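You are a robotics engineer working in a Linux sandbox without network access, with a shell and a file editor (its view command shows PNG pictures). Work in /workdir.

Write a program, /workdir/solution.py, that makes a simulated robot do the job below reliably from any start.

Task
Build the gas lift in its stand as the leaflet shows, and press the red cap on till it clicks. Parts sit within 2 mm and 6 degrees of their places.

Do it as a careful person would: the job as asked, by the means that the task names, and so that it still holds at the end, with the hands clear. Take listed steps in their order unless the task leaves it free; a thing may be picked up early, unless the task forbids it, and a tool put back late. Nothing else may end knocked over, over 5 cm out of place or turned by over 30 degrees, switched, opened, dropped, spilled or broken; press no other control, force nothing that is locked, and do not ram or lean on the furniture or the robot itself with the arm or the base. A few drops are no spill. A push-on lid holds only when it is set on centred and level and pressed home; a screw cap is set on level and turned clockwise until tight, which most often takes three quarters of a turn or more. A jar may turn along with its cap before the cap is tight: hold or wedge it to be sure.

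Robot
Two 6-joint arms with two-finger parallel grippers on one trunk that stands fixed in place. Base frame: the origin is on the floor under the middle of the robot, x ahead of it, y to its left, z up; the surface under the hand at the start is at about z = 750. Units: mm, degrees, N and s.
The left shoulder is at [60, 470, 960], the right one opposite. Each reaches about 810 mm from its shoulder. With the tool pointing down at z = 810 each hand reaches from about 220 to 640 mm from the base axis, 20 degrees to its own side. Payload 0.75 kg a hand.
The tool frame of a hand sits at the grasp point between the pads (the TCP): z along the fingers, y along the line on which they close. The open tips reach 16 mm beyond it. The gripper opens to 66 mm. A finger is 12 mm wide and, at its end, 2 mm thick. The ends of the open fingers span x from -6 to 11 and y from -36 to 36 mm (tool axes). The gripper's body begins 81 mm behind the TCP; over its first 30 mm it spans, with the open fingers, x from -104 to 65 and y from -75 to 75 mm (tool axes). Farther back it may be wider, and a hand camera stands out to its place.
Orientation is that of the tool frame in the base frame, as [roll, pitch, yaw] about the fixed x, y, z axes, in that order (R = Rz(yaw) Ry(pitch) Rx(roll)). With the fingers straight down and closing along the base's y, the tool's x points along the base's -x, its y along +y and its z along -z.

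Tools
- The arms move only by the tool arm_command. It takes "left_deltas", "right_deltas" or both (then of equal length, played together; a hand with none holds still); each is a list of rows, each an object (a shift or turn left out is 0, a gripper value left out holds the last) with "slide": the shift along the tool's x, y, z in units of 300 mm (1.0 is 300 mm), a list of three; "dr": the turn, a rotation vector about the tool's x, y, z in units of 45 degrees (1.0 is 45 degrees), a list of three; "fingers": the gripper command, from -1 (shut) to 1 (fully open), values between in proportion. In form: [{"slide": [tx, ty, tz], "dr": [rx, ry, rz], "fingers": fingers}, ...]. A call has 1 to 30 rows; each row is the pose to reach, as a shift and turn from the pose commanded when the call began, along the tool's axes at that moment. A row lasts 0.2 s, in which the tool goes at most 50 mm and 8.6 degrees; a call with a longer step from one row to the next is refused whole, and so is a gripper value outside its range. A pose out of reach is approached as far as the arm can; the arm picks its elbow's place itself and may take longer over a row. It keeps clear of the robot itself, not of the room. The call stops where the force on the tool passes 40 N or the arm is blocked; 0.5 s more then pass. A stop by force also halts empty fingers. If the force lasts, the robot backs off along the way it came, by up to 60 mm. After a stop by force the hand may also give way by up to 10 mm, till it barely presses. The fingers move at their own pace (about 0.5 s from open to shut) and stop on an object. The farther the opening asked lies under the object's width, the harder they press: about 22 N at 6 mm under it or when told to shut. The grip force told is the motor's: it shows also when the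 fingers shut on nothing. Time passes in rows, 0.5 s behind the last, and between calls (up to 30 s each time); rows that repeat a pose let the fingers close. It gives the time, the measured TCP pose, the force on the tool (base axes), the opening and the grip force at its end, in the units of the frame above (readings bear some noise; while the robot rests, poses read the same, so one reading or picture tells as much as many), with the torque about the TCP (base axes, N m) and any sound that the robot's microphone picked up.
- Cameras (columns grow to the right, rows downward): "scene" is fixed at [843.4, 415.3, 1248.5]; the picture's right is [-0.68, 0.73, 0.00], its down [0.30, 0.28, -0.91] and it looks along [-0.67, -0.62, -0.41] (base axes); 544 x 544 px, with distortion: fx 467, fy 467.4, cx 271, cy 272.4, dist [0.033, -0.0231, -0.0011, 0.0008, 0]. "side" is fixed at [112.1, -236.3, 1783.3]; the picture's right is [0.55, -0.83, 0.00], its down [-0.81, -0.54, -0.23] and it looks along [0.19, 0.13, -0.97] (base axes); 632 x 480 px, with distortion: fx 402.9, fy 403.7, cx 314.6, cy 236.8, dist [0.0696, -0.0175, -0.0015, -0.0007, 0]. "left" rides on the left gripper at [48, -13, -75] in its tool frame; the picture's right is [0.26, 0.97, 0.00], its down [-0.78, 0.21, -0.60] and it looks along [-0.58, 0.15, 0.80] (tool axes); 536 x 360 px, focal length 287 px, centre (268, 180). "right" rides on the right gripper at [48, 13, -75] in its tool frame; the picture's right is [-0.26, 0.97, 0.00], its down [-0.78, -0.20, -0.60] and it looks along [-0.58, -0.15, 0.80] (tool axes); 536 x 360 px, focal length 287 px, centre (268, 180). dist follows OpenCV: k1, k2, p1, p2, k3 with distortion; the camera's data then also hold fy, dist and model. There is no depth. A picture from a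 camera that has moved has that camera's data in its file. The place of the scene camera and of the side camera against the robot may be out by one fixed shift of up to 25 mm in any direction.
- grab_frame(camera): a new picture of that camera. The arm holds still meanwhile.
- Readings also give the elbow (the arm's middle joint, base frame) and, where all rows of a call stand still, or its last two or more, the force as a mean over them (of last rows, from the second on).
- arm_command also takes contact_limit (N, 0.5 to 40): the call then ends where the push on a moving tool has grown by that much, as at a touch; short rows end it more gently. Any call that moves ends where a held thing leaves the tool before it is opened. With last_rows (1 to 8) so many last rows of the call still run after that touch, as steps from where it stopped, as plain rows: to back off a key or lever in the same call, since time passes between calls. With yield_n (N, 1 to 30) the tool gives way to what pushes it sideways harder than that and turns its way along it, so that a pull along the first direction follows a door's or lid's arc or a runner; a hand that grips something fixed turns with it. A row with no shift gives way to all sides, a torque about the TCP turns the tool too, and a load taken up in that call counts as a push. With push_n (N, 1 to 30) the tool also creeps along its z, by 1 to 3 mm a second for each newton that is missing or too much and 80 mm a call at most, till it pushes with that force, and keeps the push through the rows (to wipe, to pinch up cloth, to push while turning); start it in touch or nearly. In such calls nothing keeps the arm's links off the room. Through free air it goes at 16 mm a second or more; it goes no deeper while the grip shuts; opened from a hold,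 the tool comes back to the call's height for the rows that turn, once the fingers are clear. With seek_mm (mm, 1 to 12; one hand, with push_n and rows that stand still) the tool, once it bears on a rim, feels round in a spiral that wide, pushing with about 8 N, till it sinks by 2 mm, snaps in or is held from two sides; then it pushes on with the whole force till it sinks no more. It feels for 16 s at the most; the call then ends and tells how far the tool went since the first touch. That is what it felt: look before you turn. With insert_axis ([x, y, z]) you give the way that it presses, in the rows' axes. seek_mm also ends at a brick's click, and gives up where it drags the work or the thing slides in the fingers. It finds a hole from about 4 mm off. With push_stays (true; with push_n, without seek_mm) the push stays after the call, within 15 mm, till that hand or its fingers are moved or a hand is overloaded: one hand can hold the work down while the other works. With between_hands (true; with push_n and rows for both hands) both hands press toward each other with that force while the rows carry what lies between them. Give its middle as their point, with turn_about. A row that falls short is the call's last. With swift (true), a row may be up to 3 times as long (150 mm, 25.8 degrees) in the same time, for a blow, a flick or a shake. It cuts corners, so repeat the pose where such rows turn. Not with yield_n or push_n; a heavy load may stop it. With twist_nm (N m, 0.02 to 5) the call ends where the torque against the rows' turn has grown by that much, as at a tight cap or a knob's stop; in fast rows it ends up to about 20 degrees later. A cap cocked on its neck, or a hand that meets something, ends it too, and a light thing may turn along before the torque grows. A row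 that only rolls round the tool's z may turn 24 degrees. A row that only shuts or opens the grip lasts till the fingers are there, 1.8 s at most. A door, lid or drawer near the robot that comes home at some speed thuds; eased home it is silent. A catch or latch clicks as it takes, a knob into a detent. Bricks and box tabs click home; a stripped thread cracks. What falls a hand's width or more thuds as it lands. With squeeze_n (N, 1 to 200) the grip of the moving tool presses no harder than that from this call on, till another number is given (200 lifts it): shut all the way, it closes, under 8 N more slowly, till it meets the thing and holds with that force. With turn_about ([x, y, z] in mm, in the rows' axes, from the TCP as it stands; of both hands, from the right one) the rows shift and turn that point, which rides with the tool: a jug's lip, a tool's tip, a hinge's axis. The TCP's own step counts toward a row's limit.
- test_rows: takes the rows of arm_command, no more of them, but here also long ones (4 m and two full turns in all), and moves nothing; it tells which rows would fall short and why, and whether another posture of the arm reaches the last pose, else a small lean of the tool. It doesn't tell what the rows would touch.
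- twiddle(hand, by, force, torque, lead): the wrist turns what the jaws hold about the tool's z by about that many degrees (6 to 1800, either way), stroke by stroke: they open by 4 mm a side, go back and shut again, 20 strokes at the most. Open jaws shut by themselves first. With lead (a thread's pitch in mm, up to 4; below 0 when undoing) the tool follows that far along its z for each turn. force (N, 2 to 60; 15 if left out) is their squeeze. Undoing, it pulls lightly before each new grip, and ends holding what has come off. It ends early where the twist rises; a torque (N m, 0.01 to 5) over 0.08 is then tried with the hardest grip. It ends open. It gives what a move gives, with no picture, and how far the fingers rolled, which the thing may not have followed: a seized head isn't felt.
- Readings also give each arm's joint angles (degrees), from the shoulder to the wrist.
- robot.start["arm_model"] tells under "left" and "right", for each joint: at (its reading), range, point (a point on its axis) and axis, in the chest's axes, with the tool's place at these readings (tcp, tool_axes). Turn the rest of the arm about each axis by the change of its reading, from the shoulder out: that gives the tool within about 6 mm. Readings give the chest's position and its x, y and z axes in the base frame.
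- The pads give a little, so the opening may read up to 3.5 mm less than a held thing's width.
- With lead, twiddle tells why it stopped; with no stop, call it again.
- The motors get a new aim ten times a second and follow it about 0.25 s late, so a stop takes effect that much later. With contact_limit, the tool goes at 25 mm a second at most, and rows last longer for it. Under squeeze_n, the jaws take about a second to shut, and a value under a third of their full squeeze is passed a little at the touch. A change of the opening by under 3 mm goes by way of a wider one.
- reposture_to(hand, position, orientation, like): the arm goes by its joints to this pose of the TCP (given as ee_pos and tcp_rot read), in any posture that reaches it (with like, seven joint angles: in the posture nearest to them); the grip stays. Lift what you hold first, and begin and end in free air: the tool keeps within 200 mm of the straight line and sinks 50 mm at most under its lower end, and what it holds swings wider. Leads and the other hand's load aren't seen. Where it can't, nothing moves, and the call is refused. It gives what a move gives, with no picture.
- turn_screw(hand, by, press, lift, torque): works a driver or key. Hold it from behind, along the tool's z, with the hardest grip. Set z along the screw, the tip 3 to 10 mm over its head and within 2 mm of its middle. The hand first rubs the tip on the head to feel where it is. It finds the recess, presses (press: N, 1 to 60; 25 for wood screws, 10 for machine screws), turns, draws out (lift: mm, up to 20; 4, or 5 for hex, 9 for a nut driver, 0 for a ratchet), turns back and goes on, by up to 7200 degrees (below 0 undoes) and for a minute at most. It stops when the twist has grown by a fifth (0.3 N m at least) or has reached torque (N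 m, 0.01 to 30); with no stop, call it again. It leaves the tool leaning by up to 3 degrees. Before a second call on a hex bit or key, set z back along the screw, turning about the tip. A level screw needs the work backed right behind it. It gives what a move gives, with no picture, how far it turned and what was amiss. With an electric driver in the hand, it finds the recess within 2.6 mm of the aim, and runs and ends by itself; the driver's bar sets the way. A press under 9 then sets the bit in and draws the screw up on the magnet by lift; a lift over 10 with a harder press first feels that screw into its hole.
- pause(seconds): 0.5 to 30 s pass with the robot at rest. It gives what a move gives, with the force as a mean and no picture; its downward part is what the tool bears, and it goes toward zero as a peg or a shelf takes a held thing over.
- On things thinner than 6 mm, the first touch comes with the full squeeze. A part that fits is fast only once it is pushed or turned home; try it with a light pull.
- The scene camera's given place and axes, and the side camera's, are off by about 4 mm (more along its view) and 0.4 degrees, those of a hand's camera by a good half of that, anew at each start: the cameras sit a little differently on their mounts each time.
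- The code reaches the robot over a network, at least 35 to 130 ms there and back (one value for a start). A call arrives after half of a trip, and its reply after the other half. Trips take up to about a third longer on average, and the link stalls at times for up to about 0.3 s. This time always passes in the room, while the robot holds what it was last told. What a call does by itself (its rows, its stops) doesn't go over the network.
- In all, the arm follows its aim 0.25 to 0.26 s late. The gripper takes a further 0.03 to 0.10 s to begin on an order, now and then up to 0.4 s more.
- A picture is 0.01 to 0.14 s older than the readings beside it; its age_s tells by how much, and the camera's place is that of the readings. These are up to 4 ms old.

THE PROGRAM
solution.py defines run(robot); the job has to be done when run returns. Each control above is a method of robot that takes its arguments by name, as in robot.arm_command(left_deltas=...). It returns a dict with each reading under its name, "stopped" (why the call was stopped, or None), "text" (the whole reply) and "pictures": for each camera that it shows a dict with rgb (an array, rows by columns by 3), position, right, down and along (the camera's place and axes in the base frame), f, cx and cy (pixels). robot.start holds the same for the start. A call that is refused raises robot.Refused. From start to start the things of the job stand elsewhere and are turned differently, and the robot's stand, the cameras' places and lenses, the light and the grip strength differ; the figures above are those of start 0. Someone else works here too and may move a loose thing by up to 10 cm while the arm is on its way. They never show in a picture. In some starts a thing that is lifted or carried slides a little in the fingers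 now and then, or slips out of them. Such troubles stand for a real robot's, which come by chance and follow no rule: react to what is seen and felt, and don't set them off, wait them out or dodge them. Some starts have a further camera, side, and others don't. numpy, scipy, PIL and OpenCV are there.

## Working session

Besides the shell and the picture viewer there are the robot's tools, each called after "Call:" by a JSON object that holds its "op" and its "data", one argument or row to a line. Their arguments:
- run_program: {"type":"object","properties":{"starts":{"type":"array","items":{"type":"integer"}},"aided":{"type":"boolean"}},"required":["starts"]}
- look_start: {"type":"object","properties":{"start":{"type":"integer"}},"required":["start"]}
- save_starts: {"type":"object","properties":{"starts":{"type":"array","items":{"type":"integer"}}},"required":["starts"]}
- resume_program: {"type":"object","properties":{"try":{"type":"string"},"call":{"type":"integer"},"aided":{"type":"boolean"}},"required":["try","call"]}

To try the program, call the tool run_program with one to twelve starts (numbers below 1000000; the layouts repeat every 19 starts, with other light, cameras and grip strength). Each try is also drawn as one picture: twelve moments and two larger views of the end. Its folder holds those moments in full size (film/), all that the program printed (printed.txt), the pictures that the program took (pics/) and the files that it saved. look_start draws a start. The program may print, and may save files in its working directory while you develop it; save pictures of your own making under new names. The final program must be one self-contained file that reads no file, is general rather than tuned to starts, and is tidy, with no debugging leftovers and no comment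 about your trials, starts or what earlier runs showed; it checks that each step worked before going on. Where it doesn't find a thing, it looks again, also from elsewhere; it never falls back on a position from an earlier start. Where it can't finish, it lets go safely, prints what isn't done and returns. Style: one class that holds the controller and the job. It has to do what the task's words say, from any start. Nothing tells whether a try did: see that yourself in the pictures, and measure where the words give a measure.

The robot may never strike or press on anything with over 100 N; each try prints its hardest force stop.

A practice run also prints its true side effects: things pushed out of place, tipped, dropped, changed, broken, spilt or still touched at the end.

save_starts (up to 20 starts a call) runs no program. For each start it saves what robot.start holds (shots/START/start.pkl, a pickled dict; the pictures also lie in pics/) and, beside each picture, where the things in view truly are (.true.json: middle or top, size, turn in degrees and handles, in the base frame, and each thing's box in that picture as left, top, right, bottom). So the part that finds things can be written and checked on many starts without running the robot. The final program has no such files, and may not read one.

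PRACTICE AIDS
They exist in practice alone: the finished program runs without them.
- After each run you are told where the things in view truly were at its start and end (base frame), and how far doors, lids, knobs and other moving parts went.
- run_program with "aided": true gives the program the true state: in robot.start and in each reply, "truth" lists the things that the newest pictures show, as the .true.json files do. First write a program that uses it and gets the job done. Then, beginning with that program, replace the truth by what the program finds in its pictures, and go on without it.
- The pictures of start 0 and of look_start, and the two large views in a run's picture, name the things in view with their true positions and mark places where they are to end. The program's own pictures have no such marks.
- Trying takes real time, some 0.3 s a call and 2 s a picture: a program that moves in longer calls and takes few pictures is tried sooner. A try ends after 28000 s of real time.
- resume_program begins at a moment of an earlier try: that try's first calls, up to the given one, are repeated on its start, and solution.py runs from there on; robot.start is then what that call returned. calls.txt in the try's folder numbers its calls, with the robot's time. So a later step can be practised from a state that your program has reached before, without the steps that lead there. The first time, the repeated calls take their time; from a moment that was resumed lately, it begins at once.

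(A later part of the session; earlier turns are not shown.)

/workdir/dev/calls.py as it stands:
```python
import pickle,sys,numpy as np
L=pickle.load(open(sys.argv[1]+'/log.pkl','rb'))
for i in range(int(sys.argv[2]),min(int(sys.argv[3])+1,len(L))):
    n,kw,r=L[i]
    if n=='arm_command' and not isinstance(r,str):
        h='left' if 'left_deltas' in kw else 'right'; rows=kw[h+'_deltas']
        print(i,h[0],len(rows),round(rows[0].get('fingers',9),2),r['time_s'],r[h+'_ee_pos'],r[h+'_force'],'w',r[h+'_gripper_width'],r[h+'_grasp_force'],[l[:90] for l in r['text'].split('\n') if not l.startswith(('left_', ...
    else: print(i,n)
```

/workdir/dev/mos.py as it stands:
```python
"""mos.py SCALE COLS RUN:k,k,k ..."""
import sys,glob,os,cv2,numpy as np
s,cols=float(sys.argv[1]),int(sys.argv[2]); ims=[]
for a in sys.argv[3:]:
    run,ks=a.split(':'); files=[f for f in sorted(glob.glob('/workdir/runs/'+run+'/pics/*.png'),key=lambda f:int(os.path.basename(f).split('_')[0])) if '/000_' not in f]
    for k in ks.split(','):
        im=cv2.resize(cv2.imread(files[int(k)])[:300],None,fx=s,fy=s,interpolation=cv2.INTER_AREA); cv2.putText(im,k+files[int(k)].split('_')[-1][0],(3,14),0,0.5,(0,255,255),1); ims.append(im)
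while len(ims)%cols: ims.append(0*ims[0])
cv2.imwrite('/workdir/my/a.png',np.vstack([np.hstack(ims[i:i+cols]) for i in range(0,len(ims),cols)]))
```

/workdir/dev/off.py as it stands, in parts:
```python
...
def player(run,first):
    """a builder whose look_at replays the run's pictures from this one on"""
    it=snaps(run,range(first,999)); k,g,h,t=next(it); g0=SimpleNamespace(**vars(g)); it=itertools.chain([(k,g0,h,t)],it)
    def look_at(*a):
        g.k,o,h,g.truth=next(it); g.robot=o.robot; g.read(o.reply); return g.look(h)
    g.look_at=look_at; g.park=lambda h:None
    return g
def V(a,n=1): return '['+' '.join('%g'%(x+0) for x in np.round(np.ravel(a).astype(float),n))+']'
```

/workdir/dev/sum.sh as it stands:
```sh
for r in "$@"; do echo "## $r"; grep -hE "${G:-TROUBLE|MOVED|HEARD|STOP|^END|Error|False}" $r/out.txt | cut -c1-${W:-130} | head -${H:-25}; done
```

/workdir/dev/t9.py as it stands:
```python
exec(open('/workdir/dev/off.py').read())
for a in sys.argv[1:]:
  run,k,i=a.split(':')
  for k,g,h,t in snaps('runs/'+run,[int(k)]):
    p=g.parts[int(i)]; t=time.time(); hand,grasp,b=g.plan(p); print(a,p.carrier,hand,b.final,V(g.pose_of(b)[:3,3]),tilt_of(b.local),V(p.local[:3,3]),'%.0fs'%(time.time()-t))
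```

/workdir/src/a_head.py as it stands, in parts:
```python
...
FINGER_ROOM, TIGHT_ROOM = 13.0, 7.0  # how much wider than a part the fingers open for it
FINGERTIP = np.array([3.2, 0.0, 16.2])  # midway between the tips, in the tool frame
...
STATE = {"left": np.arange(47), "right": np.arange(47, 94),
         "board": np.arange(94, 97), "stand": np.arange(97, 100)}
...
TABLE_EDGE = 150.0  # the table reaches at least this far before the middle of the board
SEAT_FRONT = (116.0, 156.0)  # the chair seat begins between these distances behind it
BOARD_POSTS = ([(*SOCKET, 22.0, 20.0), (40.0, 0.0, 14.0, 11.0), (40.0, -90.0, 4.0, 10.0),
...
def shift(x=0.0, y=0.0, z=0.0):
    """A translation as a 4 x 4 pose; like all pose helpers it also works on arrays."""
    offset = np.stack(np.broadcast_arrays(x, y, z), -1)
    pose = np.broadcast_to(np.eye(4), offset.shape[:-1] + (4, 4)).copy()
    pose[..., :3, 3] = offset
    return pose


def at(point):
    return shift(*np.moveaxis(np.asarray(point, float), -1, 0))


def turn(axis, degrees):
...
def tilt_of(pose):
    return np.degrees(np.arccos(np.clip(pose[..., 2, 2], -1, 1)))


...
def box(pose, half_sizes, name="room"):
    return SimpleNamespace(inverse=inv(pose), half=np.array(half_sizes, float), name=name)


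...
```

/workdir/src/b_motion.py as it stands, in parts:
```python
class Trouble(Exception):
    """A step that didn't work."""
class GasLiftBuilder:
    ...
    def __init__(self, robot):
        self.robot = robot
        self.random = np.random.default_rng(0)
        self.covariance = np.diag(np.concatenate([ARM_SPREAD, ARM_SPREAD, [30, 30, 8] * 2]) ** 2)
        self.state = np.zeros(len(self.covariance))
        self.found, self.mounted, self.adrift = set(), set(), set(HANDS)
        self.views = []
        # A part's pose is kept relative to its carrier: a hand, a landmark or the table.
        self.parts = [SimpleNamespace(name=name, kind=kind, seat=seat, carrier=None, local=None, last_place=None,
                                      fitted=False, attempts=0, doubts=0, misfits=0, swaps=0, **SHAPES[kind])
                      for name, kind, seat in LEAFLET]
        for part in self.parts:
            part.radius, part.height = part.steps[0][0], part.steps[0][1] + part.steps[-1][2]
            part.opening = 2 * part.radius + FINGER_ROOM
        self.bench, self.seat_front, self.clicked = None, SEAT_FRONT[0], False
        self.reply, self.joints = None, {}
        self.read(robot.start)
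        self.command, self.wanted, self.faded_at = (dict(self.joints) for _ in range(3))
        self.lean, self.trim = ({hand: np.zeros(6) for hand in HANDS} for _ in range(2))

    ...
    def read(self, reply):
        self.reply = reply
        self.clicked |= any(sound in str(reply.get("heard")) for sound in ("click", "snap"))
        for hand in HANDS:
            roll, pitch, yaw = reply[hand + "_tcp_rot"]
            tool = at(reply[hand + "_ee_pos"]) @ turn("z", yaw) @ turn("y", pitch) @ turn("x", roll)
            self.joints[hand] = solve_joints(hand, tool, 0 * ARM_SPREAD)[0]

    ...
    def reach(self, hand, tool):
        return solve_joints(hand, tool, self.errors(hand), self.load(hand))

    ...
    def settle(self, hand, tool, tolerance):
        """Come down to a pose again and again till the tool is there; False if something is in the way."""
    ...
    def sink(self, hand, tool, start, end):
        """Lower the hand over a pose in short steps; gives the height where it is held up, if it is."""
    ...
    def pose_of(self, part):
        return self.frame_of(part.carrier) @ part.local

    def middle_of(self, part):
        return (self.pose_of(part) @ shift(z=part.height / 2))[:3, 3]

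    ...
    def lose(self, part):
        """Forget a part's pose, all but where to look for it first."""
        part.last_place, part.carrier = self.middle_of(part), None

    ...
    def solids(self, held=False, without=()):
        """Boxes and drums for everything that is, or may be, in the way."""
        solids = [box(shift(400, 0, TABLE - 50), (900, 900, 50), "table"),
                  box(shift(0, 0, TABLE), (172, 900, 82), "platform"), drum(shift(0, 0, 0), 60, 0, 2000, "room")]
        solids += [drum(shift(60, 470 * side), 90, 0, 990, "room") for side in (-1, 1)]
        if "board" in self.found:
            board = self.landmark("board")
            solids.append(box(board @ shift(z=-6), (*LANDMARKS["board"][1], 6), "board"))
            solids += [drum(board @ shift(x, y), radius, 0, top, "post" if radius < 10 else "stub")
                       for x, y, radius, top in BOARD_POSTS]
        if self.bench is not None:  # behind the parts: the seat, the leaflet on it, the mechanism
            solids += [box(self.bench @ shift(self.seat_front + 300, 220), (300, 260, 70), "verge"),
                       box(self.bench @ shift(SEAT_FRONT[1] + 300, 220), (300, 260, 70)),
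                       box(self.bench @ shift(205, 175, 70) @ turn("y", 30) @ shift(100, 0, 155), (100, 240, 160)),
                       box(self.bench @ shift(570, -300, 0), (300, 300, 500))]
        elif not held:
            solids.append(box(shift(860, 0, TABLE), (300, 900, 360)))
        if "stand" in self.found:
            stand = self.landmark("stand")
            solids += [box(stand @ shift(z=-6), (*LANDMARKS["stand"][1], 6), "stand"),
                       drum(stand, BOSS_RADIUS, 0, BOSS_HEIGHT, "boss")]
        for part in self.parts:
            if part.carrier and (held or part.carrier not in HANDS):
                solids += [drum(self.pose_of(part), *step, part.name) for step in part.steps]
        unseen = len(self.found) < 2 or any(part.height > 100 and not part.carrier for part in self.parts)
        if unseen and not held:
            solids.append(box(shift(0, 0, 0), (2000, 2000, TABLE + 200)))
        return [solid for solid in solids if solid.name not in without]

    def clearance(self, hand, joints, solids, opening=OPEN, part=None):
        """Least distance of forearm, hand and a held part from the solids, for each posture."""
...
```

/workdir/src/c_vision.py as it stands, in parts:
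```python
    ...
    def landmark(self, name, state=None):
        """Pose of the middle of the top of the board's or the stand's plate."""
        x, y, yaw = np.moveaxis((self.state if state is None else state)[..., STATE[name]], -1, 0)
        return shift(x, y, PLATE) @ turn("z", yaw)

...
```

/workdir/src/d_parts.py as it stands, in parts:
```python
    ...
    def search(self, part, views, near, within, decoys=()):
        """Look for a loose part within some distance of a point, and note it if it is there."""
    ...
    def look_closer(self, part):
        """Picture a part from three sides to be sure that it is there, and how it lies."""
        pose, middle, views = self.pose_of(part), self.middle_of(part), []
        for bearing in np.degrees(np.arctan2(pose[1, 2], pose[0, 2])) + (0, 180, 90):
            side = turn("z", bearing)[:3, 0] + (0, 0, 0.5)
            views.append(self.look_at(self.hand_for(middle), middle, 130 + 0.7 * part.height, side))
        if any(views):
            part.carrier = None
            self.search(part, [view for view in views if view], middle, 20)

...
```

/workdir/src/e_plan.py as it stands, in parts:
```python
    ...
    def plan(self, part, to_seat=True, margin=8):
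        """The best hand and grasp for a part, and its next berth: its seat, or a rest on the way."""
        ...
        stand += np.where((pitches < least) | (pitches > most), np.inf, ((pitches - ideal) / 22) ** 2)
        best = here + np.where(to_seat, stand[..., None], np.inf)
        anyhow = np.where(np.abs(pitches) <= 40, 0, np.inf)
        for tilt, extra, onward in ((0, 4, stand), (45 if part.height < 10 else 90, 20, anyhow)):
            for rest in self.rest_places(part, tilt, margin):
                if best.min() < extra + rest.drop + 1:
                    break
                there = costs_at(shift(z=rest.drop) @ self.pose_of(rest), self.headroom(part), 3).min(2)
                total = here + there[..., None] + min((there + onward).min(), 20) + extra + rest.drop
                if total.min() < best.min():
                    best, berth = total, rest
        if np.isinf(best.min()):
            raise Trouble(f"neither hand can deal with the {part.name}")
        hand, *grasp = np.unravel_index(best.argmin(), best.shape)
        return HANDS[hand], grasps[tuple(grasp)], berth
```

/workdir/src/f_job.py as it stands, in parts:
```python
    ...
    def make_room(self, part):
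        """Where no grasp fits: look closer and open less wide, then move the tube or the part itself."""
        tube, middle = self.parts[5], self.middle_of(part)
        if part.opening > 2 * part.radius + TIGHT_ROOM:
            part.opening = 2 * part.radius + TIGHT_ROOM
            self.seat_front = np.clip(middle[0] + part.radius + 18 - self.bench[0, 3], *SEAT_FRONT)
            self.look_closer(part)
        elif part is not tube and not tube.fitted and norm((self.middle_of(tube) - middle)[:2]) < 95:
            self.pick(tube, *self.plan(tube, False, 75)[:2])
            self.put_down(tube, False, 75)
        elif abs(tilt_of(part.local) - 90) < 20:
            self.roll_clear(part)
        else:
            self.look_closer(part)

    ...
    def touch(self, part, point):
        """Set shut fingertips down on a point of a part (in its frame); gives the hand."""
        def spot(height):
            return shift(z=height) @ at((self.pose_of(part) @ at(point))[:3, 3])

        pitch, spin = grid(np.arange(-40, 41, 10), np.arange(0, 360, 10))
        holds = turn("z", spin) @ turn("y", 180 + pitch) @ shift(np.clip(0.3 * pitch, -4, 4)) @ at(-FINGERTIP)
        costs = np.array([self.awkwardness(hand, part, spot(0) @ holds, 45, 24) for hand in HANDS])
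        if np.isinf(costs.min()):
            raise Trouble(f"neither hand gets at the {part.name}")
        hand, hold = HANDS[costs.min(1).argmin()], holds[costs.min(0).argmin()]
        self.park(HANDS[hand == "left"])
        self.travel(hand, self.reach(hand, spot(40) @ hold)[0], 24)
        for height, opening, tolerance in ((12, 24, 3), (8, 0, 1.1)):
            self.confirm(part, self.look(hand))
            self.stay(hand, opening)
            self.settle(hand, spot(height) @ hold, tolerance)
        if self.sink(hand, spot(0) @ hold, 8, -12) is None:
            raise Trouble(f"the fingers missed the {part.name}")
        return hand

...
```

```bash
cd /workdir && grep -vE "^#[0-9]+ p[0-9]+ (cg|search)" runs/027_start162/out.txt | cut -c1-150 | sed -n 1,70p
```

```text
TODO {'outer tube', 'ball cage', 'lower washer'}
#56 p22 === gas cylinder right pitch -20  q[51 14 114 -12 38 39]
#58 p23 confirm 0.52 m[52.4 -231.5 89.5]/0 t[51 -232 89]/0  
#60 p24 confirm 0.64 m[52.1 -231.5 89.6]/0 t[51 -232 89]/0 b 
#63 p24 sink 6..0 -> None F[3.3 3 3 3.2 3.7] lag[-0.3 0.6 -0.9]
#83 p27 sink 34..-12 -> -1.9 F[0.5 0.4 1.3 0.9 2.5 4.7] lag[0.6 0.3 6.3]
#92 p29 seated True 0.57 d[0.2 1.4 0.2] rip m[0 0 93.5]/0 t[1 1 93]/0
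#92 p29 === rubber buffer right pitch 20  q[30 16 140 -13 44 -22]
#95 p30 confirm 0.74 m[-44.4 -479.7 -4]/0 t[-44 -481 -4]/0 b 
#97 p31 confirm 0.71 m[-44.5 -479.6 -3.9]/0 t[-44 -481 -4]/0 b 
#100 p31 sink 6..0 -> None F[4.7 3.1 3.1 3.1 4.3 3.3] lag[0.4 0.9 -0.4]
#133 p34 sink 77..-12 -> 0.2 F[3.6 3.7 2.4 3.4 4.1 7.2] lag[0.9 2 8.4]
#143 p37 seated True 0.73 d[0.9 1.5 -0.5] rip m[0 0 122]/0 t[1 1 122]/0
#143 p37 === lower washer right pitch 20  q[50 30 107 6 65 2]
#146 p38 confirm 0.71 m[-33.8 -285.8 9]/0 t[-34 -287 9]/0 b rip 0.3
#148 p39 confirm 0.73 m[-33.8 -285.8 9]/0 t[-34 -287 9]/0 b rip 0.2
#152 p39 sink 6..0 -> None F[2.4 1.7 2 2 3.2 2.9] lag[0.5 0 1.2]
DROPPING lower washer [279 -167 885]
  #157 HEARD thud [-2.2, -1.5, -3.1] [-4.4, -5.9, -0.1]
#158 p40 travel TROUBLE the lower washer slipped out of the fingers [0.73 0.73]
#194 p55 === lower washer right pitch -0 relay q[53 25 115 5 42 -68]
#196 p56 confirm 0.73 m[-18.9 -245.6 1]/0 t[-18 -246 1]/0 sb rip 0.6
#198 p57 confirm 0.74 m[-18.9 -245.6 1]/0 t[-18 -246 1]/0 sb rip 1.1
#201 p57 sink 6..-8 -> 0.8 F[2.9 3.6 3.7 3.7 5.9 14.7] lag[-0.3 -0.2 1.8]
#205 p58 rest [294 -175 762]/0
#212 p60 sink 8..4 -> None F[14.7 2.3 3.5 3.5 3.2 3.9] lag[-1.3 0.1 -1.7]
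#216 p60 === lower washer right pitch -0 relay q[50 26 113 5 43 -1]
#218 p61 confirm 0.72 m[-4.4 -254.4 1]/0 t[-4 -255 1]/0 b rip 0.6
#220 p62 confirm 0.70 m[-4.1 -254.3 1]/0 t[-4 -255 1]/0 b rip 0.6
#224 p62 sink 6..-8 -> 0.8 F[3 3.4 2.4 2.4 4.1 7.9] lag[0.4 -1.2 1.8]
#228 p63 rest [294 -175 762]/0
#235 p65 sink 8..4 -> None F[7.9 2.2 3 3 2.7 3.4] lag[-1.6 0.3 -1]
#239 p65 === lower washer right pitch -0 relay q[50 26 113 4 44 -1]
#241 p66 confirm 0.71 m[-5.7 -253.4 1]/0 t[-5 -254 1]/0 b rip 0.5
#243 p67 confirm 0.69 m[-5.5 -253.3 1]/0 t[-5 -254 1]/0 b rip 0.7
#247 p67 sink 6..-8 -> 0.8 F[2.3 3 3.3 3.3 3.6 7.1] lag[-0.6 -0.9 1.8]
#251 p68 rest [294 -175 762]/0
#259 p70 sink 8..4 -> None F[2.5 2.6 2.7 2.7 3.6 3.3] lag[1.3 -0.4 -0.8]
#263 p70 === lower washer right pitch -0 relay q[50 26 113 4 44 -1]
#265 p71 confirm 0.71 m[-2.7 -253.7 1]/0 t[-2 -254 1]/0 b rip 0.5
#267 p72 confirm 0.70 m[-2.5 -253.8 1]/0 t[-2 -254 1]/0 b rip 0.6
#271 p72 sink 6..-8 -> 0.9 F[2.8 3.8 2.9 2.9 2.1 12.3] lag[0 -0.1 1.9]
#275 p73 rest [294 -175 762]/0
#282 p75 sink 8..4 -> None F[12.3 3.4 2.6 2.6 1.5 2.7] lag[-2.9 -1.3 -3]
#286 p75 === lower washer right pitch -0 relay q[50 26 113 4 44 -1]
#288 p76 confirm 0.72 m[-6.5 -254.3 1]/0 t[-6 -255 1]/0 b rip 0.6
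#290 p77 confirm 0.69 m[-6.5 -254.3 1]/0 t[-6 -255 1]/0 b rip 0.9
#293 p77 sink 6..-8 -> 0.9 F[2.7 3.6 3.5 3.5 3 10.7] lag[-1.5 -0.3 1.9]
#297 p78 rest [294 -175 762]/0
#304 p80 sink 8..4 -> None F[10.7 3.3 2.8 2.8 2.8 2.5] lag[-1.1 0.6 -1.4]
#308 p80 === lower washer right pitch -0 relay q[50 26 113 4 44 -1]
#310 p81 confirm 0.71 m[-5 -252.7 1]/0 t[-5 -253 1]/0 b rip 0.8
#312 p82 confirm 0.70 m[-4.9 -252.7 1]/0 t[-5 -253 1]/0 b rip 0.6
#316 p82 sink 6..-8 -> 0.9 F[2.7 2.7 4.4 4.4 3.3 8.1] lag[0.3 0.4 1.9]
#320 p83 rest [294 -175 762]/0
#327 p85 sink 8..4 -> None F[8.1 3.3 3.5 3.5 3.4 2.7] lag[-1.4 0.6 -1.2]
#331 p85 === lower washer right pitch -0 relay q[50 26 113 4 44 -1]
#333 p86 confirm 0.71 m[-5.4 -253 1]/0 t[-5 -254 1]/0 b rip 0.8
#335 p87 confirm 0.70 m[-5.2 -252.9 1]/0 t[-5 -254 1]/0 b rip 0.9
#339 p87 sink 6..-8 -> 0.7 F[2.5 3 2 2 2.2 8.5] lag[0.8 0.2 1.7]
#343 p88 rest [294 -175 762]/0
#350 p90 sink 8..4 -> None F[8.5 2.5 3.9 3.9 2.1 2.5] lag[-1.3 0.4 -1]
#354 p90 === lower washer right pitch -0 relay q[50 26 113 4 44 -1]
#356 p91 confirm 0.71 m[-5.4 -252.8 1]/0 t[-5 -254 1]/0 b rip 0.7
#358 p92 confirm 0.71 m[-5.3 -252.7 1]/0 t[-5 -254 1]/0 b rip 0.8
#361 p92 sink 6..-8 -> 0.9 F[2.5 2.6 3.1 3.1 5.9 12.7] lag[0.6 0.2 1.9]
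#365 p93 rest [294 -175 762]/0
#372 p95 sink 8..4 -> None F[12.7 3.1 2.5 2.5 2.3 3] lag[-2.2 -1 -2]
#376 p95 === lower washer right pitch -0 relay q[50 26 113 4 44 -1]
#378 p96 confirm 0.73 m[-5.8 -254.3 1]/0 t[-5 -255 1]/0 b rip 0.9
```

```bash
cd /workdir && cut -c1-170 runs/027_start164/out.txt | grep -v " cg " | sed -n 1,75p
```

```text
TODO {'lower washer', 'gas cylinder', 'red cap'}
#50 p19 search tube [485 -233 813]/0 [0.68 0.69 0.34]
#50 p19 search cap [355 -134 759]/0 [0.7 0.34 0.58]
#50 p19 search buffer [345 -36 758]/0 [0.65 0.33 0.65]
#58 p22 search cap [355 -134 759]/0 [0.73 0.46 0.77]
#58 p22 === gas cylinder left pitch -20  q[-44 43 64 0 54 2]
#61 p23 confirm 0.54 m[48.3 -186.7 89.5]/0 t[49 -185 89]/0 b 
#63 p24 confirm 0.62 m[48.3 -186.3 89.6]/0 t[49 -185 89]/0 b 
#66 p24 sink 6..0 -> None F[3.3 3.3 3.3 3.4 3.3] lag[0.2 0.2 1.4]
DROPPING gas cylinder [489 89 893]
#72 p25 travel TROUBLE the gas cylinder slipped out of the fingers [0.61 0.62]
#100 p37 search cylinder [545 66 766]/96 [0.1 0.12 0.39]
#107 p40 search cylinder None [0.1 0.08 0.26]
#107 p40 search cylinder [553 179 766]/87 [0.1 0.12 0.41]
#114 p43 search cylinder None [0.14 0.13 0.23]
#114 p43 search cylinder [543 73 769]/92 [0.1 0.06 0.38]
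#121 p46 search cylinder None [0.07 0.09 0.32]
#121 p46 search cylinder None [0.1 0.05 0.3]
#125 p48 seated False 0.09 d[-0.8 -0.1 1] rip m[0 0 93.5]/0 t[112 -51 2]/90
#125 p48 advance TROUBLE the gas cylinder isn't on its seat [0.3 0.09]
#153 p60 search cylinder [546 68 766]/94 [0.09 0.11 0.36]
#160 p63 search cylinder None [0.1 0.1 0.25]
#160 p63 search cylinder [555 179 767]/88 [0.09 0.11 0.38]
#166 p66 search cylinder [556 179 765]/89 [0.08 0.1 0.44]
#166 p66 plan TROUBLE neither hand can deal with the gas cylinder [0.1 0.44]
#172 p69 search cylinder [557 178 764]/90 [0.08 0.1 0.47]
#174 p69 plan TROUBLE neither hand can deal with the gas cylinder [0.1 0.47]
#176 p70 confirm 0.52 m[113.6 -51.6 2.1]/88 t[112 -51 2]/90 s 
#179 p71 confirm 0.42 m[113.4 -52 2]/87 t[112 -51 2]/90 s 
#189 p71 sink 8..-12 -> None F[2.4 2.2 2.9 3.5 2.8 3] lag[0.9 -0.3 1.3]
#189 p71 roll_clear TROUBLE the fingers missed the gas cylinder [0.52 0.42]
#191 p71 plan TROUBLE neither hand can deal with the gas cylinder [0.52 0.42]
#193 p72 confirm 0.27 m[113.6 -51.8 2]/87 t[97 -51 2]/90 s 
  #195 STOPPED stopped in row 4 (left hand): the force on the tool passed its limit at 48 N (the readings are from after the stop); the commanded pose is now the measured
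#196 p73 confirm 0.29 m[113.5 -52.3 2]/88 t[97 -51 2]/90 s 
  #198 STOPPED stopped in row 6 (left hand): the force on the tool passed its limit at 44 N (the readings are from after the stop); the commanded pose is now the measured
  #199 STOPPED stopped in row 12 (left hand): the force on the tool passed its limit at 41 N (the readings are from after the stop); the commanded pose is now the measure
#199 p73 sink 8..-12 -> 52.8 F[2.9 3.5 2.8 3 0.9 1.8] lag[0 0 0]
#232 p85 search cylinder [544 68 766]/93 [0.1 0.1 0.35]
#239 p88 search cylinder None [0.11 0.12 0.28]
#239 p88 search cylinder None [0.1 0.1 0.27]
#239 p88 search cylinder None [0.1 0.19 0.27]
#239 p88 search cylinder None [0.1 0.19 0.23]
#243 p90 seated False 0.13 d[-0.5 -0.2 2.9] rip m[0 0 93.5]/0 t[97 -51 2]/90
#243 p90 advance TROUBLE the gas cylinder isn't on its seat [0.23 0.13]
#271 p102 search cylinder [543 68 767]/92 [0.1 0.1 0.38]
#278 p105 search cylinder None [0.11 0.13 0.28]
#278 p105 search cylinder [537 179 770]/86 [0.1 0.1 0.34]
#285 p108 search cylinder [542 178 764]/90 [0.08 0.12 0.48]
#285 p108 plan TROUBLE neither hand can deal with the gas cylinder [0.12 0.48]
#287 p109 confirm 0.52 m[96.6 -51 2]/91 t[97 -51 2]/90  
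#290 p110 confirm 0.59 m[96.1 -52.3 2]/91 t[97 -51 2]/90 s 
#300 p110 sink 8..-12 -> -0.6 F[2.3 3 3.5 4.9 5.9 8.7] lag[3.5 -0.6 8.1]
#332 p122 search cylinder [525 113 768]/91 [0.1 0.15 0.34]
#339 p125 search cylinder None [0.06 0.12 0.2]
#339 p125 search cylinder None [0.1 0.15 0.32]
#339 p125 search cylinder None [0.1 0.19 0.32]
#339 p125 search cylinder [592 45 767]/86 [0.1 0.15 0.39]
#345 p128 search cylinder None [0.05 0.09 0.19]
#350 p130 seated False 0.05 d[-0.5 1.1 -1] rip m[0 0 93.5]/0 t[92 -50 2]/90
#350 p130 advance TROUBLE the gas cylinder isn't on its seat [0.19 0.05]
#378 p142 search cylinder None [0.08 0.13 0.31]
#378 p142 search cylinder None [0.08 0.13 0.27]
#378 p142 search cylinder None [0.08 0.15 0.25]
#378 p142 search cylinder None [0.08 0.14 0.25]
#383 p144 seated False 0.11 d[0.4 0.5 4.5] rip m[0 0 93.5]/0 t[92 -50 2]/90
#383 p144 advance TROUBLE the gas cylinder isn't on its seat [0.25 0.11]
#411 p156 search cylinder None [0.1 0.17 0.28]
#411 p156 search cylinder None [0.1 0.13 0.21]
#411 p156 search cylinder [607 -135 765]/92 [0.1 0.23 0.35]
#418 p159 search cylinder None [0.07 0.12 0.2]
#418 p159 search cylinder [607 -168 765]/93 [0.1 0.17 0.35]
#424 p162 search cylinder None [0.08 0.11 0.24]
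#430 p164 seated False 0.09 d[0.2 0.4 -0.3] rip m[0 0 93.5]/0 t[92 -50 2]/90
#430 p164 advance TROUBLE the gas cylinder isn't on its seat [0.24 0.09]
```

```bash
cd /workdir && grep -n -A28 "DROPPING outer" runs/027_start166/out.txt | cut -c1-160; G="TROUBLE|DROPP|HEARD|=== outer" sh dev/sum.sh runs/027_start153 runs/027_start157
```

```text
84:DROPPING outer tube [414 -180 920]
85-  #342 HEARD thud [1.1, -0.1, -0.1] [-4.2, -4.6, -2.3]
86-#343 p89 travel TROUBLE the outer tube slipped out of the fingers [0.6 0.6]
87-#371 p101 search tube None [0.6 0.1 0.26]
88-#371 p101 search tube None [0.26 0.1 0.26]
89-#371 p101 search tube None [0.26 0.11 0.26]
90-#371 p101 search tube None [0.26 0.11 0.26]
91-#376 p103 seated False 0.09 d[0.2 -0.2 0.8] rip m[0 0 105]/0 t[198 -350 12]/90
92-#376 p103 advance TROUBLE the outer tube isn't on its seat [0.26 0.09]
93-#404 p115 search tube [448 -18 776]/91 [0.09 0.12 0.34]
94-#410 p118 search tube None [0.34 0.06 0.32]
95-#410 p118 search tube None [0.32 0.12 0.23]
96-#410 p118 search tube None [0.23 0.12 0.29]
97-#410 p118 search tube None [0.29 0.12 0.24]
98-#416 p120 seated False 0.08 d[-0.6 1.5 1.7] rip m[0 0 105]/0 t[198 -350 12]/90
99-#416 p120 advance TROUBLE the outer tube isn't on its seat [0.24 0.08]
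100-#444 p132 search tube None [0.08 0.08 0.3]
101-#444 p132 search tube None [0.3 0.08 0.3]
102-#444 p132 search tube None [0.3 0.19 0.28]
103-#444 p132 search tube None [0.28 0.19 0.3]
104-#449 p134 seated False 0.11 d[-0.2 -0.1 0.3] rip m[0 0 105]/0 t[198 -350 12]/90
105-#449 p134 advance TROUBLE the outer tube isn't on its seat [0.3 0.11]
106-#477 p146 search tube None [0.11 0.09 0.34]
107-#477 p146 search tube [448 -26 775]/90 [0.34 0.09 0.34]
108-#483 p149 search tube None [0.34 0.06 0.1]
109-#483 p149 search tube None [0.1 0.09 0.3]
110-#483 p149 search tube None [0.3 0.09 0.29]
111-#488 p151 seated False 0.10 d[-0.1 1.3 1.2] rip m[0 0 105]/0 t[198 -350 12]/90
112-#488 p151 advance TROUBLE the outer tube isn't on its seat [0.29 0.1]
## runs/027_start153
DROPPING lower washer [438 150 980]
  #152 HEARD thud [-4.2, 1.8, -1.9] [0.7, 0.5, 0.1]
#153 p40 travel TROUBLE the lower washer slipped out of the fingers [0.77 0.76]
#319 p84 === outer tube right pitch -20 relay q[12 3 133 35 37 -78]
DROPPING outer tube [384 -293 926]
  #332 HEARD thud [1.5, 0.1, 0.1] [-3.6, -2.1, -1.9]
#333 p87 travel TROUBLE the outer tube slipped out of the fingers [0.7 0.71]
#367 p102 === outer tube right pitch -40 relay q[-20 32 127 66 60 27]
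#393 p108 === outer tube left pitch -10  q[-67 46 60 -1 67 2]
#404 p110 pick TROUBLE the outer tube slipped out of the fingers [0.71 0.72]
#433 p122 === outer tube left pitch -10  q[-67 45 60 -1 67 -1]
DROPPING red cap [368 34 901]
  #512 HEARD thud [0.6, -1.9, 0.3] [0.9, 0.2, 0.1]
#513 p132 travel TROUBLE the red cap slipped out of the fingers [0.66 0.65]
  #595 HEARD snap [-3.2, 3.7, 7.7] [0.7, -0.1, 0.0]
## runs/027_start157
DROPPING rubber buffer [293 0 802]
#116 p38 travel TROUBLE the rubber buffer slipped out of the fingers [0.71 0.71]
#305 p85 === outer tube right pitch -40 relay q[-9 42 101 60 62 39]
DROPPING outer tube [382 -213 876]
#319 p88 travel TROUBLE the outer tube slipped out of the fingers [0.73 0.18]
#353 p103 === outer tube right pitch -50 relay q[11 53 74 37 86 45]
#362 p105 pick TROUBLE the outer tube slipped out of the fingers [0.64 0.62]
#397 p120 === outer tube right pitch -60 relay q[9 32 108 30 59 33]
#422 p125 === outer tube left pitch -0  q[-57 27 92 -3 60 11]
#491 p133 confirm TROUBLE the red cap isn't where it was [0.54 0.03]
DROPPING red cap [405 -250 855]
  #538 HEARD thud [1.3, -1.3, 0.2] [-1.2, -1.3, 1.0]
#539 p151 travel TROUBLE the red cap slipped out of the fingers [0.66 0.66]
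  #643 HEARD snap [4.6, -3.2, 12.6] [0.5, 0.8, 0.5]
```

```bash
cd /workdir && python dev/calls.py runs/027_start153 393 405; python dev/calls.py runs/027_start157 353 363;  python dev/calls.py runs/027_start164 176 200; python dev/mos.py 0.75 3 027_start164:30,69,70,71,72,109 027_start166:97,100,101
```

```text
393 r 9 9 771.5 [280.1, -66.6, 914.4] [0.6, -1.1, -5.4] w 65.9 0.0 
394 r 18 9 775.9 [363.3, -468.4, 1146.9] [6.4, 1.3, 4.6] w 65.9 0.0 
395 l 23 0.91 781.1 [281.1, -58.8, 918.3] [0.5, 1.2, 1.8] w 63.0 0.0 
396 grab_frame
397 l 8 9 783.8 [284.0, -57.7, 883.9] [1.4, -1.2, 3.2] w 63.0 0.2 
398 grab_frame
399 l 7 9 786.2 [284.2, -58.2, 860.9] [1.4, -1.8, 3.7] w 63.0 0.0 
400 l 7 9 788.4 [282.7, -57.6, 857.4] [0.6, -0.7, 2.3] w 63.0 0.1 
401 l 2 9 789.4 [282.5, -58.3, 853.9] [0.3, -2.0, 2.1] w 63.0 0.0 
402 l 2 9 790.4 [282.2, -57.7, 849.6] [0.9, -2.5, 2.1] w 63.0 0.2 
403 l 6 -1.0 792.4 [282.3, -57.6, 849.5] [1.9, -2.0, 4.3] w 49.3 29.6 
404 l 7 9 794.7 [281.4, -60.6, 900.5] [2.6, -5.5, -2.8] w 0.0 22.8 
405 l 11 9 795.5 [281.5, -58.9, 900.5] [-5.3, 10.0, -1.6] w 0.0 22.6 ['stopped in row 1 (left hand): the held thing left the tool; the commanded pose is now the ']
353 grab_frame
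354 r 17 0.91 735.7 [462.7, -267.9, 845.1] [0.4, 0.8, 2.3] w 63.0 0.0 
355 grab_frame
356 r 8 9 738.3 [460.2, -271.9, 809.5] [1.0, 0.0, 1.9] w 63.0 0.0 
357 grab_frame
358 r 7 9 740.7 [458.4, -273.8, 785.6] [1.3, 0.6, 2.7] w 63.0 0.0 
359 r 2 9 741.7 [457.8, -274.1, 782.3] [1.7, 0.5, 2.9] w 63.0 0.1 
360 r 2 9 742.6 [457.2, -274.2, 779.0] [-0.6, 0.1, 3.3] w 63.0 0.2 
361 r 6 -1.0 744.5 [457.2, -274.3, 778.7] [-2.5, 0.0, 3.4] w 49.6 32.9 
362 r 20 9 747.6 [467.1, -265.3, 878.1] [-0.1, 0.6, 1.9] w 0.0 26.8 ['stopped in row 13 (right hand): the held thing left the tool; the commanded pose is now th']
363 l 3 9 748.7 [360.9, 471.5, 1148.2] [2.0, 0.2, 1.3] w 65.9 0.1 
176 grab_frame
177 l 3 -0.27 516.7 [555.5, 182.1, 829.6] [-11.5, 5.6, 0.8] w 24.0 0.0 
178 l 8 9 519.0 [556.1, 183.7, 803.2] [-2.3, 1.9, 2.8] w 24.0 0.1 
179 grab_frame
180 l 3 -1.0 520.8 [555.2, 183.0, 802.3] [-5.1, 2.5, 2.4] w 0.0 25.9 
181 l 8 9 522.9 [557.4, 182.5, 804.0] [-1.7, -0.8, 7.1] w 0.0 26.0 
182 l 8 9 525.1 [556.4, 183.6, 795.4] [-1.9, 2.0, 3.2] w 0.0 25.7 
183 l 8 9 527.3 [557.5, 183.9, 801.6] [-2.1, 1.1, 7.1] w 0.0 26.0 
184 l 2 9 528.2 [558.0, 182.8, 796.3] [0.1, -0.4, 2.4] w 0.0 25.7 
185 l 2 9 529.2 [558.1, 183.0, 792.7] [1.1, 0.4, 2.2] w 0.0 25.4 
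186 l 2 9 530.1 [558.3, 183.0, 789.7] [1.5, -0.5, 2.9] w 0.0 25.4 
187 l 2 9 531.1 [558.7, 183.2, 787.6] [2.3, -1.6, 3.5] w 0.0 25.4 
188 l 2 9 532.1 [557.9, 183.4, 782.9] [-1.1, 0.6, 2.8] w 0.0 26.0 
189 l 2 9 533.0 [558.6, 183.6, 781.2] [-0.2, 0.1, 3.0] w 0.0 25.9 
190 l 23 9 538.2 [557.3, 182.1, 984.8] [-0.5, 1.3, -4.4] w 0.0 25.6 
191 r 3 9 539.4 [362.2, -471.7, 1147.0] [0.7, 0.3, 0.8] w 65.9 0.0 
192 l 17 -0.27 544.7 [556.8, 189.9, 841.2] [-24.9, 17.2, 14.6] w 22.1 0.2 
193 grab_frame
194 l 3 -0.27 546.4 [556.8, 189.8, 841.2] [-23.5, 15.3, 14.6] w 22.1 0.0 
195 l 9 9 547.6 [556.2, 190.6, 841.3] [-3.2, 2.9, 4.2] w 24.0 0.0 ['stops so far: 1, the hardest at 48 N', 'stopped in row 4 (left hand): the force on the tool passed its limit at 48 N (the readings']
196 grab_frame
197 l 3 -1.0 549.4 [556.8, 188.3, 841.8] [2.2, -1.2, 1.7] w 0.0 25.0 ['stops so far: 1, the hardest at 48 N']
198 l 10 9 551.0 [560.3, 187.1, 842.9] [-2.7, 2.0, 0.9] w 0.0 0.0 ['stops so far: 2, the hardest at 48 N', 'stopped in row 6 (left hand): the force on the tool passed its limit at 44 N (the readings']
199 l 13 9 554.0 [564.7, 184.1, 844.1] [-1.3, -0.7, 1.8] w 0.0 0.0 ['stops so far: 3, the hardest at 48 N', 'stopped in row 12 (left hand): the force on the tool passed its limit at 41 N (the reading']
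200 l 2 9 554.9 [564.6, 184.1, 844.3] [-2.8, 2.5, -2.2] w 0.0 0.0 ['stops so far: 3, the hardest at 48 N']
```

View /workdir/my/a.png

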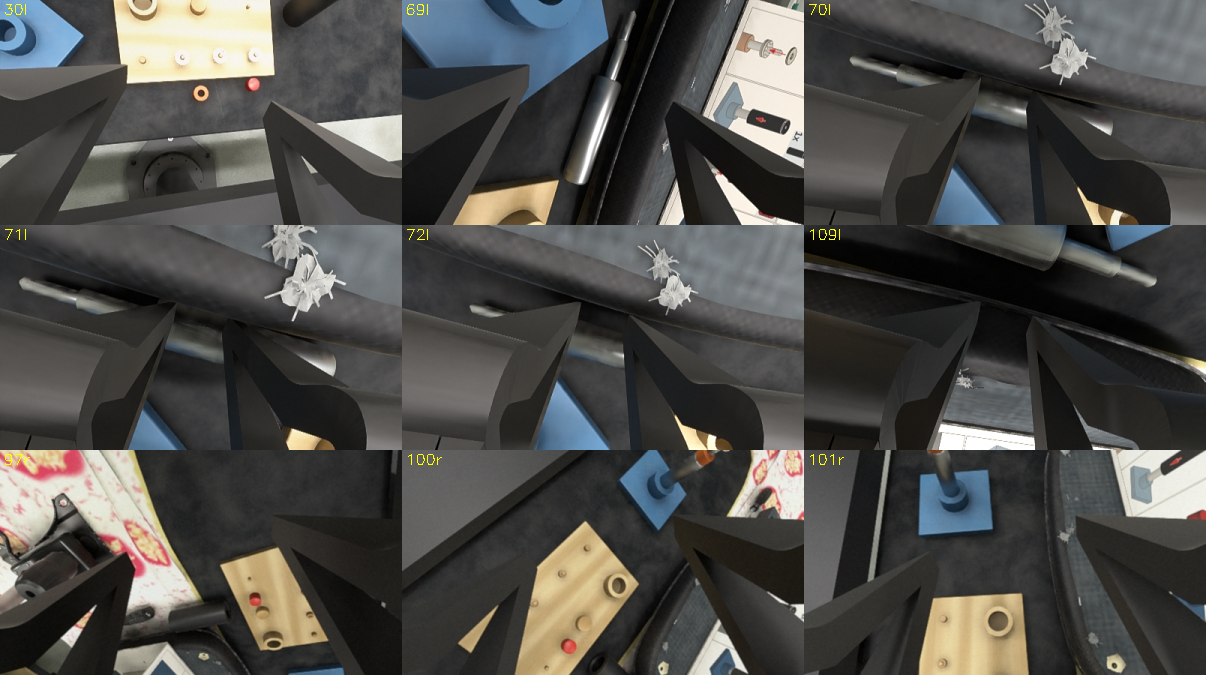

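```bash
cd /workdir && cat > /tmp/ed.py <<'EOF'
exec(open('dev/ed.py').read())
sub(B,("box(self.bench @ shift(SEAT_FRONT[1] + 300, 220), (300, 260, 70)),","box(self.bench @ shift(SEAT_FRONT[1] + 310, 240), (300, 240, 70)),"))
sub(E,("""                total = here + there[..., None] + min((there + onward).min(), 20) + extra + rest.drop
                if total.min() < best.min():
                    best, berth = total, rest
""","""                again = there + np.where((np.abs(pitches) > 5) & (rest.drop > 0), np.inf, 0)
                cost = there + min((again + onward).min(), 20) + extra + rest.drop
                if (here + cost[..., None]).min() < best.min():
                    best, berth = here + cost[..., None], rest
                if rest.entry:  # a peg is also a way on from the table
                    onward = np.minimum(onward, cost)
"""))
sub(F,("""            part.opening = 2 * part.radius + TIGHT_ROOM
            self.seat_front = np.clip(middle[0] + part.radius + 18 - self.bench[0, 3], *SEAT_FRONT)
""","""            part.opening, part.hold = 2 * part.radius + TIGHT_ROOM, (part.hold[0], min(part.hold[1], 5))
            behind = middle[0] + part.radius + (0 if lies else 18) - self.bench[0, 3]
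            self.seat_front = np.clip(behind, self.seat_front, SEAT_FRONT[1])
"""),("""        tube, middle = self.parts[5], self.middle_of(part)
""","""        tube, middle, lies = self.parts[5], self.middle_of(part), abs(tilt_of(part.local) - 90) < 20
"""),("        elif abs(tilt_of(part.local) - 90) < 20:\n","        elif lies:\n"),
("""        if self.sink(hand, spot(0) @ hold, 8, -12) is None:
            raise""","""        if self.sink(hand, spot(0) @ hold, 8, -12) is None:
            self.lose(part)
            raise"""),
("""            self.settle(hand, spot(height) @ hold, tolerance)
""","""            if not self.settle(hand, spot(height) @ hold, tolerance) and opening:
                raise Trouble(f"something is in the way at the {part.name}")
"""))
EOF
python /tmp/ed.py; cat > dev/t10.py <<'EOF'
exec(open('/workdir/dev/off.py').read())
# run:firstpic:n:part:x:y  search, then plan (also in tight mode)
for a in sys.argv[1:]:
  run,first,n,i,x,y=a.split(':')
  g=player('runs/'+run,int(first)); p=g.parts[int(i)]; p.carrier=None
  vs=[g.look_at() for _ in range(int(n))]; t=time.time(); L=[]; old=g.likeness
  g.likeness=lambda p,v,pose:(L.append((old(p,v,pose),pose)),L[-1][0])[1]
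  g.search(p,vs,np.array([float(x),float(y),770]),200 if int(n)>3 else 30); print(a,'%.0fs'%(time.time()-t),[ '%.2f %s/%.0f'%(l,V((q@shift(z=p.height/2))[:3,3],0),tilt_of(q)) for l,q in L],V(g.bench[:3,3]))
  g.look_closer=lambda p:None
  for k in range(2):
    if not p.carrier: break
    try: h,G,b=g.plan(p); T=g.pose_of(p)@G; print(' plan',h,V(T[:3,3]),'z',V(T[:3,2],2),'y',V(T[:3,1],2),b.final,V(g.pose_of(b)[:3,3]),tilt_of(b.local)); break
    except Trouble as e:
      print(' ',e)
      if not k: g.make_room(p)
EOF
python dev/t10.py 027_start166:90:12:5:414:-180 027_start164:67:3:0:557:178 027_start164:106:3:0:542:178 027_start164:26:12:0:489:89 027_start164:111:12:0:540:180; python dev/t9.py 027_start162:56:2
```

```text
027_start166:90:12:5:414:-180 8s ['0.09 [493 -32 813]/0', '0.50 [511 -119 775]/89'] [349.4 -89.9 762]
  neither hand can deal with the outer tube
 plan right [480.7 -118.9 783.9] z [0.52 -0.01 -0.85] y [-0.01 -1 0] False [535.2 -296.5 775] 90.0
027_start164:67:3:0:557:178 2s ['0.08 [491 45 850]/0', '0.13 [561 201 839]/0', '0.47 [557 178 762]/90'] [450.4 -43.1 762]
  neither hand can deal with the gas cylinder
  neither hand can deal with the gas cylinder
027_start164:106:3:0:542:178 2s ['0.08 [491 45 850]/0', '0.12 [545 187 838]/0', '0.48 [542 178 762]/90'] [450.4 -43.1 762]
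  neither hand can deal with the gas cylinder
  neither hand can deal with the gas cylinder
027_start164:26:12:0:489:89 11s ['0.10 [491 46 850]/0', '0.12 [380 103 851]/0', '0.39 [545 67 764]/96'] [450.4 -43.1 762]
  neither hand can deal with the gas cylinder
  neither hand can deal with the gas cylinder
027_start164:111:12:0:540:180 9s ['0.10 [490 45 850]/0', '0.12 [616 360 839]/0', '0.33 [523 113 767]/92'] [450.4 -43.1 762]
027_start162:56:2 board right False [262.3 -209.4 770] 0.0 [-28.6 76.1 0] 0s
```

```bash
cd /workdir && cat dev/t6.py; cat > /tmp/t.py <<'EOF'
exec(open('/workdir/dev/off.py').read())
g=player('runs/027_start164',106); p=g.parts[0]; p.carrier=None
vs=[g.look_at() for _ in range(3)]
g.search(p,vs,np.array([542,178,770]),30); g.look_closer=lambda p:None; g.seat_front=116; g.make_room(p)
print(g.pose_of(p),g.seat_front,g.landmark('stand')[:3,3],g.state[STATE['stand']])
for pitch in (-130,-120,-100,-90,-70,-60,-50):
  height=np.interp(abs(pitch),(50,80,100,130),(98,88.5,88.5,79))
  sp=np.arange(0,360,7.5); G=turn('z',sp)@(shift(z=height)@turn('y',180+pitch)@at((0,0,5)-FINGERTIP))
  T=g.pose_of(p)@G; q,ok=g.reach('left',T)
  for i in np.flatnonzero((T[:,2,2]<-0.48)&(abs(T[:,2,1])<0.5)):
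    c={}
    for s in g.solids(without=[p.name]): c[s.name]=min(c.get(s.name,99),g.clearance('left',q[i],[s],p.opening))
    if T[i,0,2]>0: print(pitch,V(T[i,:3,2],2),ok[i],V(q[i],0),{k:round(v,1) for k,v in c.items() if v<3})
EOF
python /tmp/t.py
```

```text
exec(open('/workdir/dev/off.py').read())
for run,k,i in (('runs/023_start103',29,1),('runs/023_start111',52,1)):
  for k,g,h,t in snaps(run,[k]):
    p=g.parts[i]; g.parts[0].fitted=True; pose=g.pose_of(p); print(run,pose[:3,3], g.landmark('board')[:3,3])
    for hand in HANDS:
      for pitch in (-70,-60,-50,-40,-30,-20,20,30,40,50,60,70):
        spin=np.arange(0,360,2.5); height,depth=p.hold
        tools=pose@turn('z',spin)@shift(z=height)@turn('y',180+pitch)@at((0,0,depth)-FINGERTIP)
        q,ok=g.reach(hand,at(np.array([0,.3,1])[:,None,None]*50*g.way_out(tools))@tools); ok=ok.all(0)
        if not ok.any(): continue
        S=g.solids(without=[p.name]); C={n:g.clearance(hand,q[:,ok],[s for s in S if s.name==n],39).min(0) for n in {s.name for s in S}}
        m=np.min(list(C.values()),0); j=m.argmax()
        print(hand,pitch,ok.sum(),{n:round(c[j],1) for n,c in C.items() if c[j]<10},V(q[0,ok][j],0))
[[ -0.    -1.     0.05 537.38]
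 [ -0.     0.05   1.    90.03]
 [ -1.     0.    -0.   764.4 ]
 [  0.     0.     0.     1.  ]] 116.0 [444.87 230.45 762.  ] [444.87 230.45 -43.83]
-130 [0.03 0.64 -0.77] False [-42 81 13 32 112 -123] {'verge': -10.3, 'stand': -2.9}
-130 [0.42 0.62 -0.67] False [-47 68 44 47 86 -155] {'table': -1.5, 'verge': 1.8}
-130 [0.33 0.62 -0.71] False [-46 72 33 42 93 -145] {'table': 0.4, 'verge': -5.0}
-130 [0.23 0.63 -0.74] False [-45 81 13 39 104 -133] {'table': 2.8, 'verge': -9.6}
-130 [0.13 0.63 -0.76] False [-43 81 13 35 107 -127] {'verge': -6.0}
-120 [0.03 0.5 -0.87] False [-40 79 13 25 106 -122] {'verge': -16.9}
-120 [0.46 0.47 -0.75] True [-45 58 61 45 70 -159] {'table': -1.3}
-120 [0.36 0.48 -0.8] True [-44 60 54 38 76 -149] {'table': 0.6, 'verge': -2.3}
-120 [0.25 0.48 -0.84] False [-42 65 43 32 84 -139] {'table': 2.7, 'verge': -10.4}
-120 [0.14 0.49 -0.86] False [-41 73 25 28 97 -129] {'verge': -16.8}
-100 [0.01 0.17 -0.99] True [-34 60 46 9 80 -122] {'verge': -21.3}
-100 [0.5 0.14 -0.85] True [-40 45 83 41 42 -157] {'table': -0.5}
-100 [0.39 0.15 -0.91] True [-38 47 77 29 48 -144] {'table': 1.5, 'verge': 1.0}
-100 [0.26 0.16 -0.95] True [-37 50 69 20 57 -134] {'verge': -8.0}
-100 [0.14 0.16 -0.98] True [-35 54 59 14 67 -127] {'verge': -16.6}
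-90 [0.5 -0.03 -0.87] True [-36 41 90 36 28 -151] {'table': 0.1}
-90 [0.38 -0.02 -0.92] True [-35 43 84 20 36 -135] {'table': 2.1, 'verge': 0.6}
-90 [0.26 -0.02 -0.97] True [-33 46 76 10 46 -126] {'verge': -8.7}
-90 [0.13 -0.01 -0.99] True [-32 49 67 4 57 -120] {'verge': -13.6}
-70 [0.45 -0.37 -0.81] False [-28 39 99 -40 11 -71] {'table': -1.0, 'verge': 2.7, 'stand': 0.5, 'boss': -4.1}
-70 [0.34 -0.36 -0.87] True [-26 40 93 -28 22 -85] {'table': 0.9, 'verge': -5.6}
-70 [0.22 -0.36 -0.91] True [-25 42 86 -24 33 -90] {'verge': -13.7}
-70 [0.1 -0.35 -0.93] True [-24 45 79 -23 45 -94] {'verge': -21.3}
-60 [0.4 -0.53 -0.75] True [-23 40 100 -82 19 -25] {'table': -1.4, 'verge': -1.9, 'stand': -3.0, 'boss': -4.5}
-60 [0.3 -0.52 -0.8] True [-22 41 95 -59 26 -51] {'table': 0.5, 'verge': -10.5, 'stand': -0.5}
-60 [0.2 -0.51 -0.83] True [-21 43 89 -47 34 -67] {'table': 2.6, 'verge': -17.9}
-60 [0.09 -0.51 -0.86] True [-20 46 82 -40 44 -77] {'verge': -23.0}
-50 [0.35 -0.67 -0.66] True [-18 43 100 -92 32 -12] {'table': -1.6, 'verge': -7.6, 'stand': -5.5, 'boss': -3.4}
-50 [0.26 -0.66 -0.71] True [-18 43 95 -76 35 -32] {'table': 0.3, 'verge': -15.4, 'stand': -4.5}
-50 [0.16 -0.66 -0.74] True [-17 45 90 -64 40 -48] {'table': 2.3, 'verge': -22.8, 'stand': -1.0}
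-50 [0.06 -0.65 -0.76] True [-16 47 84 -55 47 -61] {'verge': -29.8, 'stand': 2.6}
```

```bash
cd /workdir && cat > /tmp/ed.py <<'EOF'
exec(open('dev/ed.py').read())
sub(A,("SEAT_FRONT = (116.0, 156.0)","SEAT_FRONT = (122.0, 156.0)"))
sub(B,("None, SEAT_FRONT[0], False","None, SEAT_FRONT[0] - 6, False"))
sub(F,("np.clip(behind, self.seat_front, SEAT_FRONT[1])","np.clip(max(behind, self.seat_front), *SEAT_FRONT)"))
sub(D,("[view for view in views if view], middle, 20)","[view for view in views if view], middle, max(20, 0.7 * part.height))"))
EOF
python /tmp/ed.py; sed -i 's/else 30)/else max(20,0.7*p.height))/' dev/t10.py; python dev/t10.py 027_start164:38:3:0:545:66 027_start164:41:3:0:553:179 027_start164:106:3:0:542:178 027_start164:86:3:0:544:68 027_start164:123:3:0:525:113; grep -A14 "DROPPING gas" runs/027_start154/out.txt | cut -c1-120;  python dev/mos.py 0.75 3 027_start164:38,39,40,41,42,43,123,124,125
```

```text
027_start164:38:3:0:545:66 3s ['0.10 [491 46 850]/0', '0.16 [610 -29 839]/0', '0.53 [556 180 764]/88'] [450.4 -43.1 762]
  neither hand can deal with the gas cylinder
  neither hand can deal with the gas cylinder
027_start164:41:3:0:553:179 3s ['0.14 [491 46 850]/0', '0.17 [521 82 851]/0', '0.22 [571 236 763]/88'] [450.4 -43.1 762]
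027_start164:106:3:0:542:178 3s ['0.08 [491 45 850]/0', '0.18 [535 99 851]/0', '0.48 [542 178 762]/90'] [450.4 -43.1 762]
  neither hand can deal with the gas cylinder
  neither hand can deal with the gas cylinder
027_start164:86:3:0:544:68 3s ['0.10 [491 45 850]/0', '0.11 [605 -25 839]/0', '0.33 [541 179 764]/89'] [450.4 -43.1 762]
027_start164:123:3:0:525:113 2s ['0.06 [490 45 850]/0', '0.13 [472 28 850]/0', '0.26 [532 214 767]/87'] [450.4 -43.1 762]
DROPPING gas cylinder [310 218 907]
#74 p25 travel TROUBLE the gas cylinder slipped out of the fingers [0.51 0.51]
#102 p37 search cylinder [338 113 780]/88 [0.07 0.14 0.36]
#109 p40 search cylinder None [0.09 0.1 0.28]
#109 p40 search cylinder None [0.07 0.14 0.24]
#109 p40 search cylinder None [0.07 0.17 0.31]
#109 p40 search cylinder None [0.07 0.17 0.33]
#113 p42 seated False 0.07 d[-0.3 0.2 0.6] rip m[0 0 93.5]/0 t[42 -126 23]/87
#113 p42 advance TROUBLE the gas cylinder isn't on its seat [0.33 0.07]
#141 p54 search cylinder [339 113 783]/87 [0.08 0.12 0.42]
#149 p57 search cylinder None [0.06 0.11 0.31]
#149 p57 search cylinder [314 175 779]/93 [0.08 0.12 0.42]
#156 p60 search cylinder None [0.06 0.09 0.3]
#156 p60 search cylinder [501 -144 766]/86 [0.08 0.17 0.35]
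#163 p63 search cylinder None [0.1 0.09 0.19]
```

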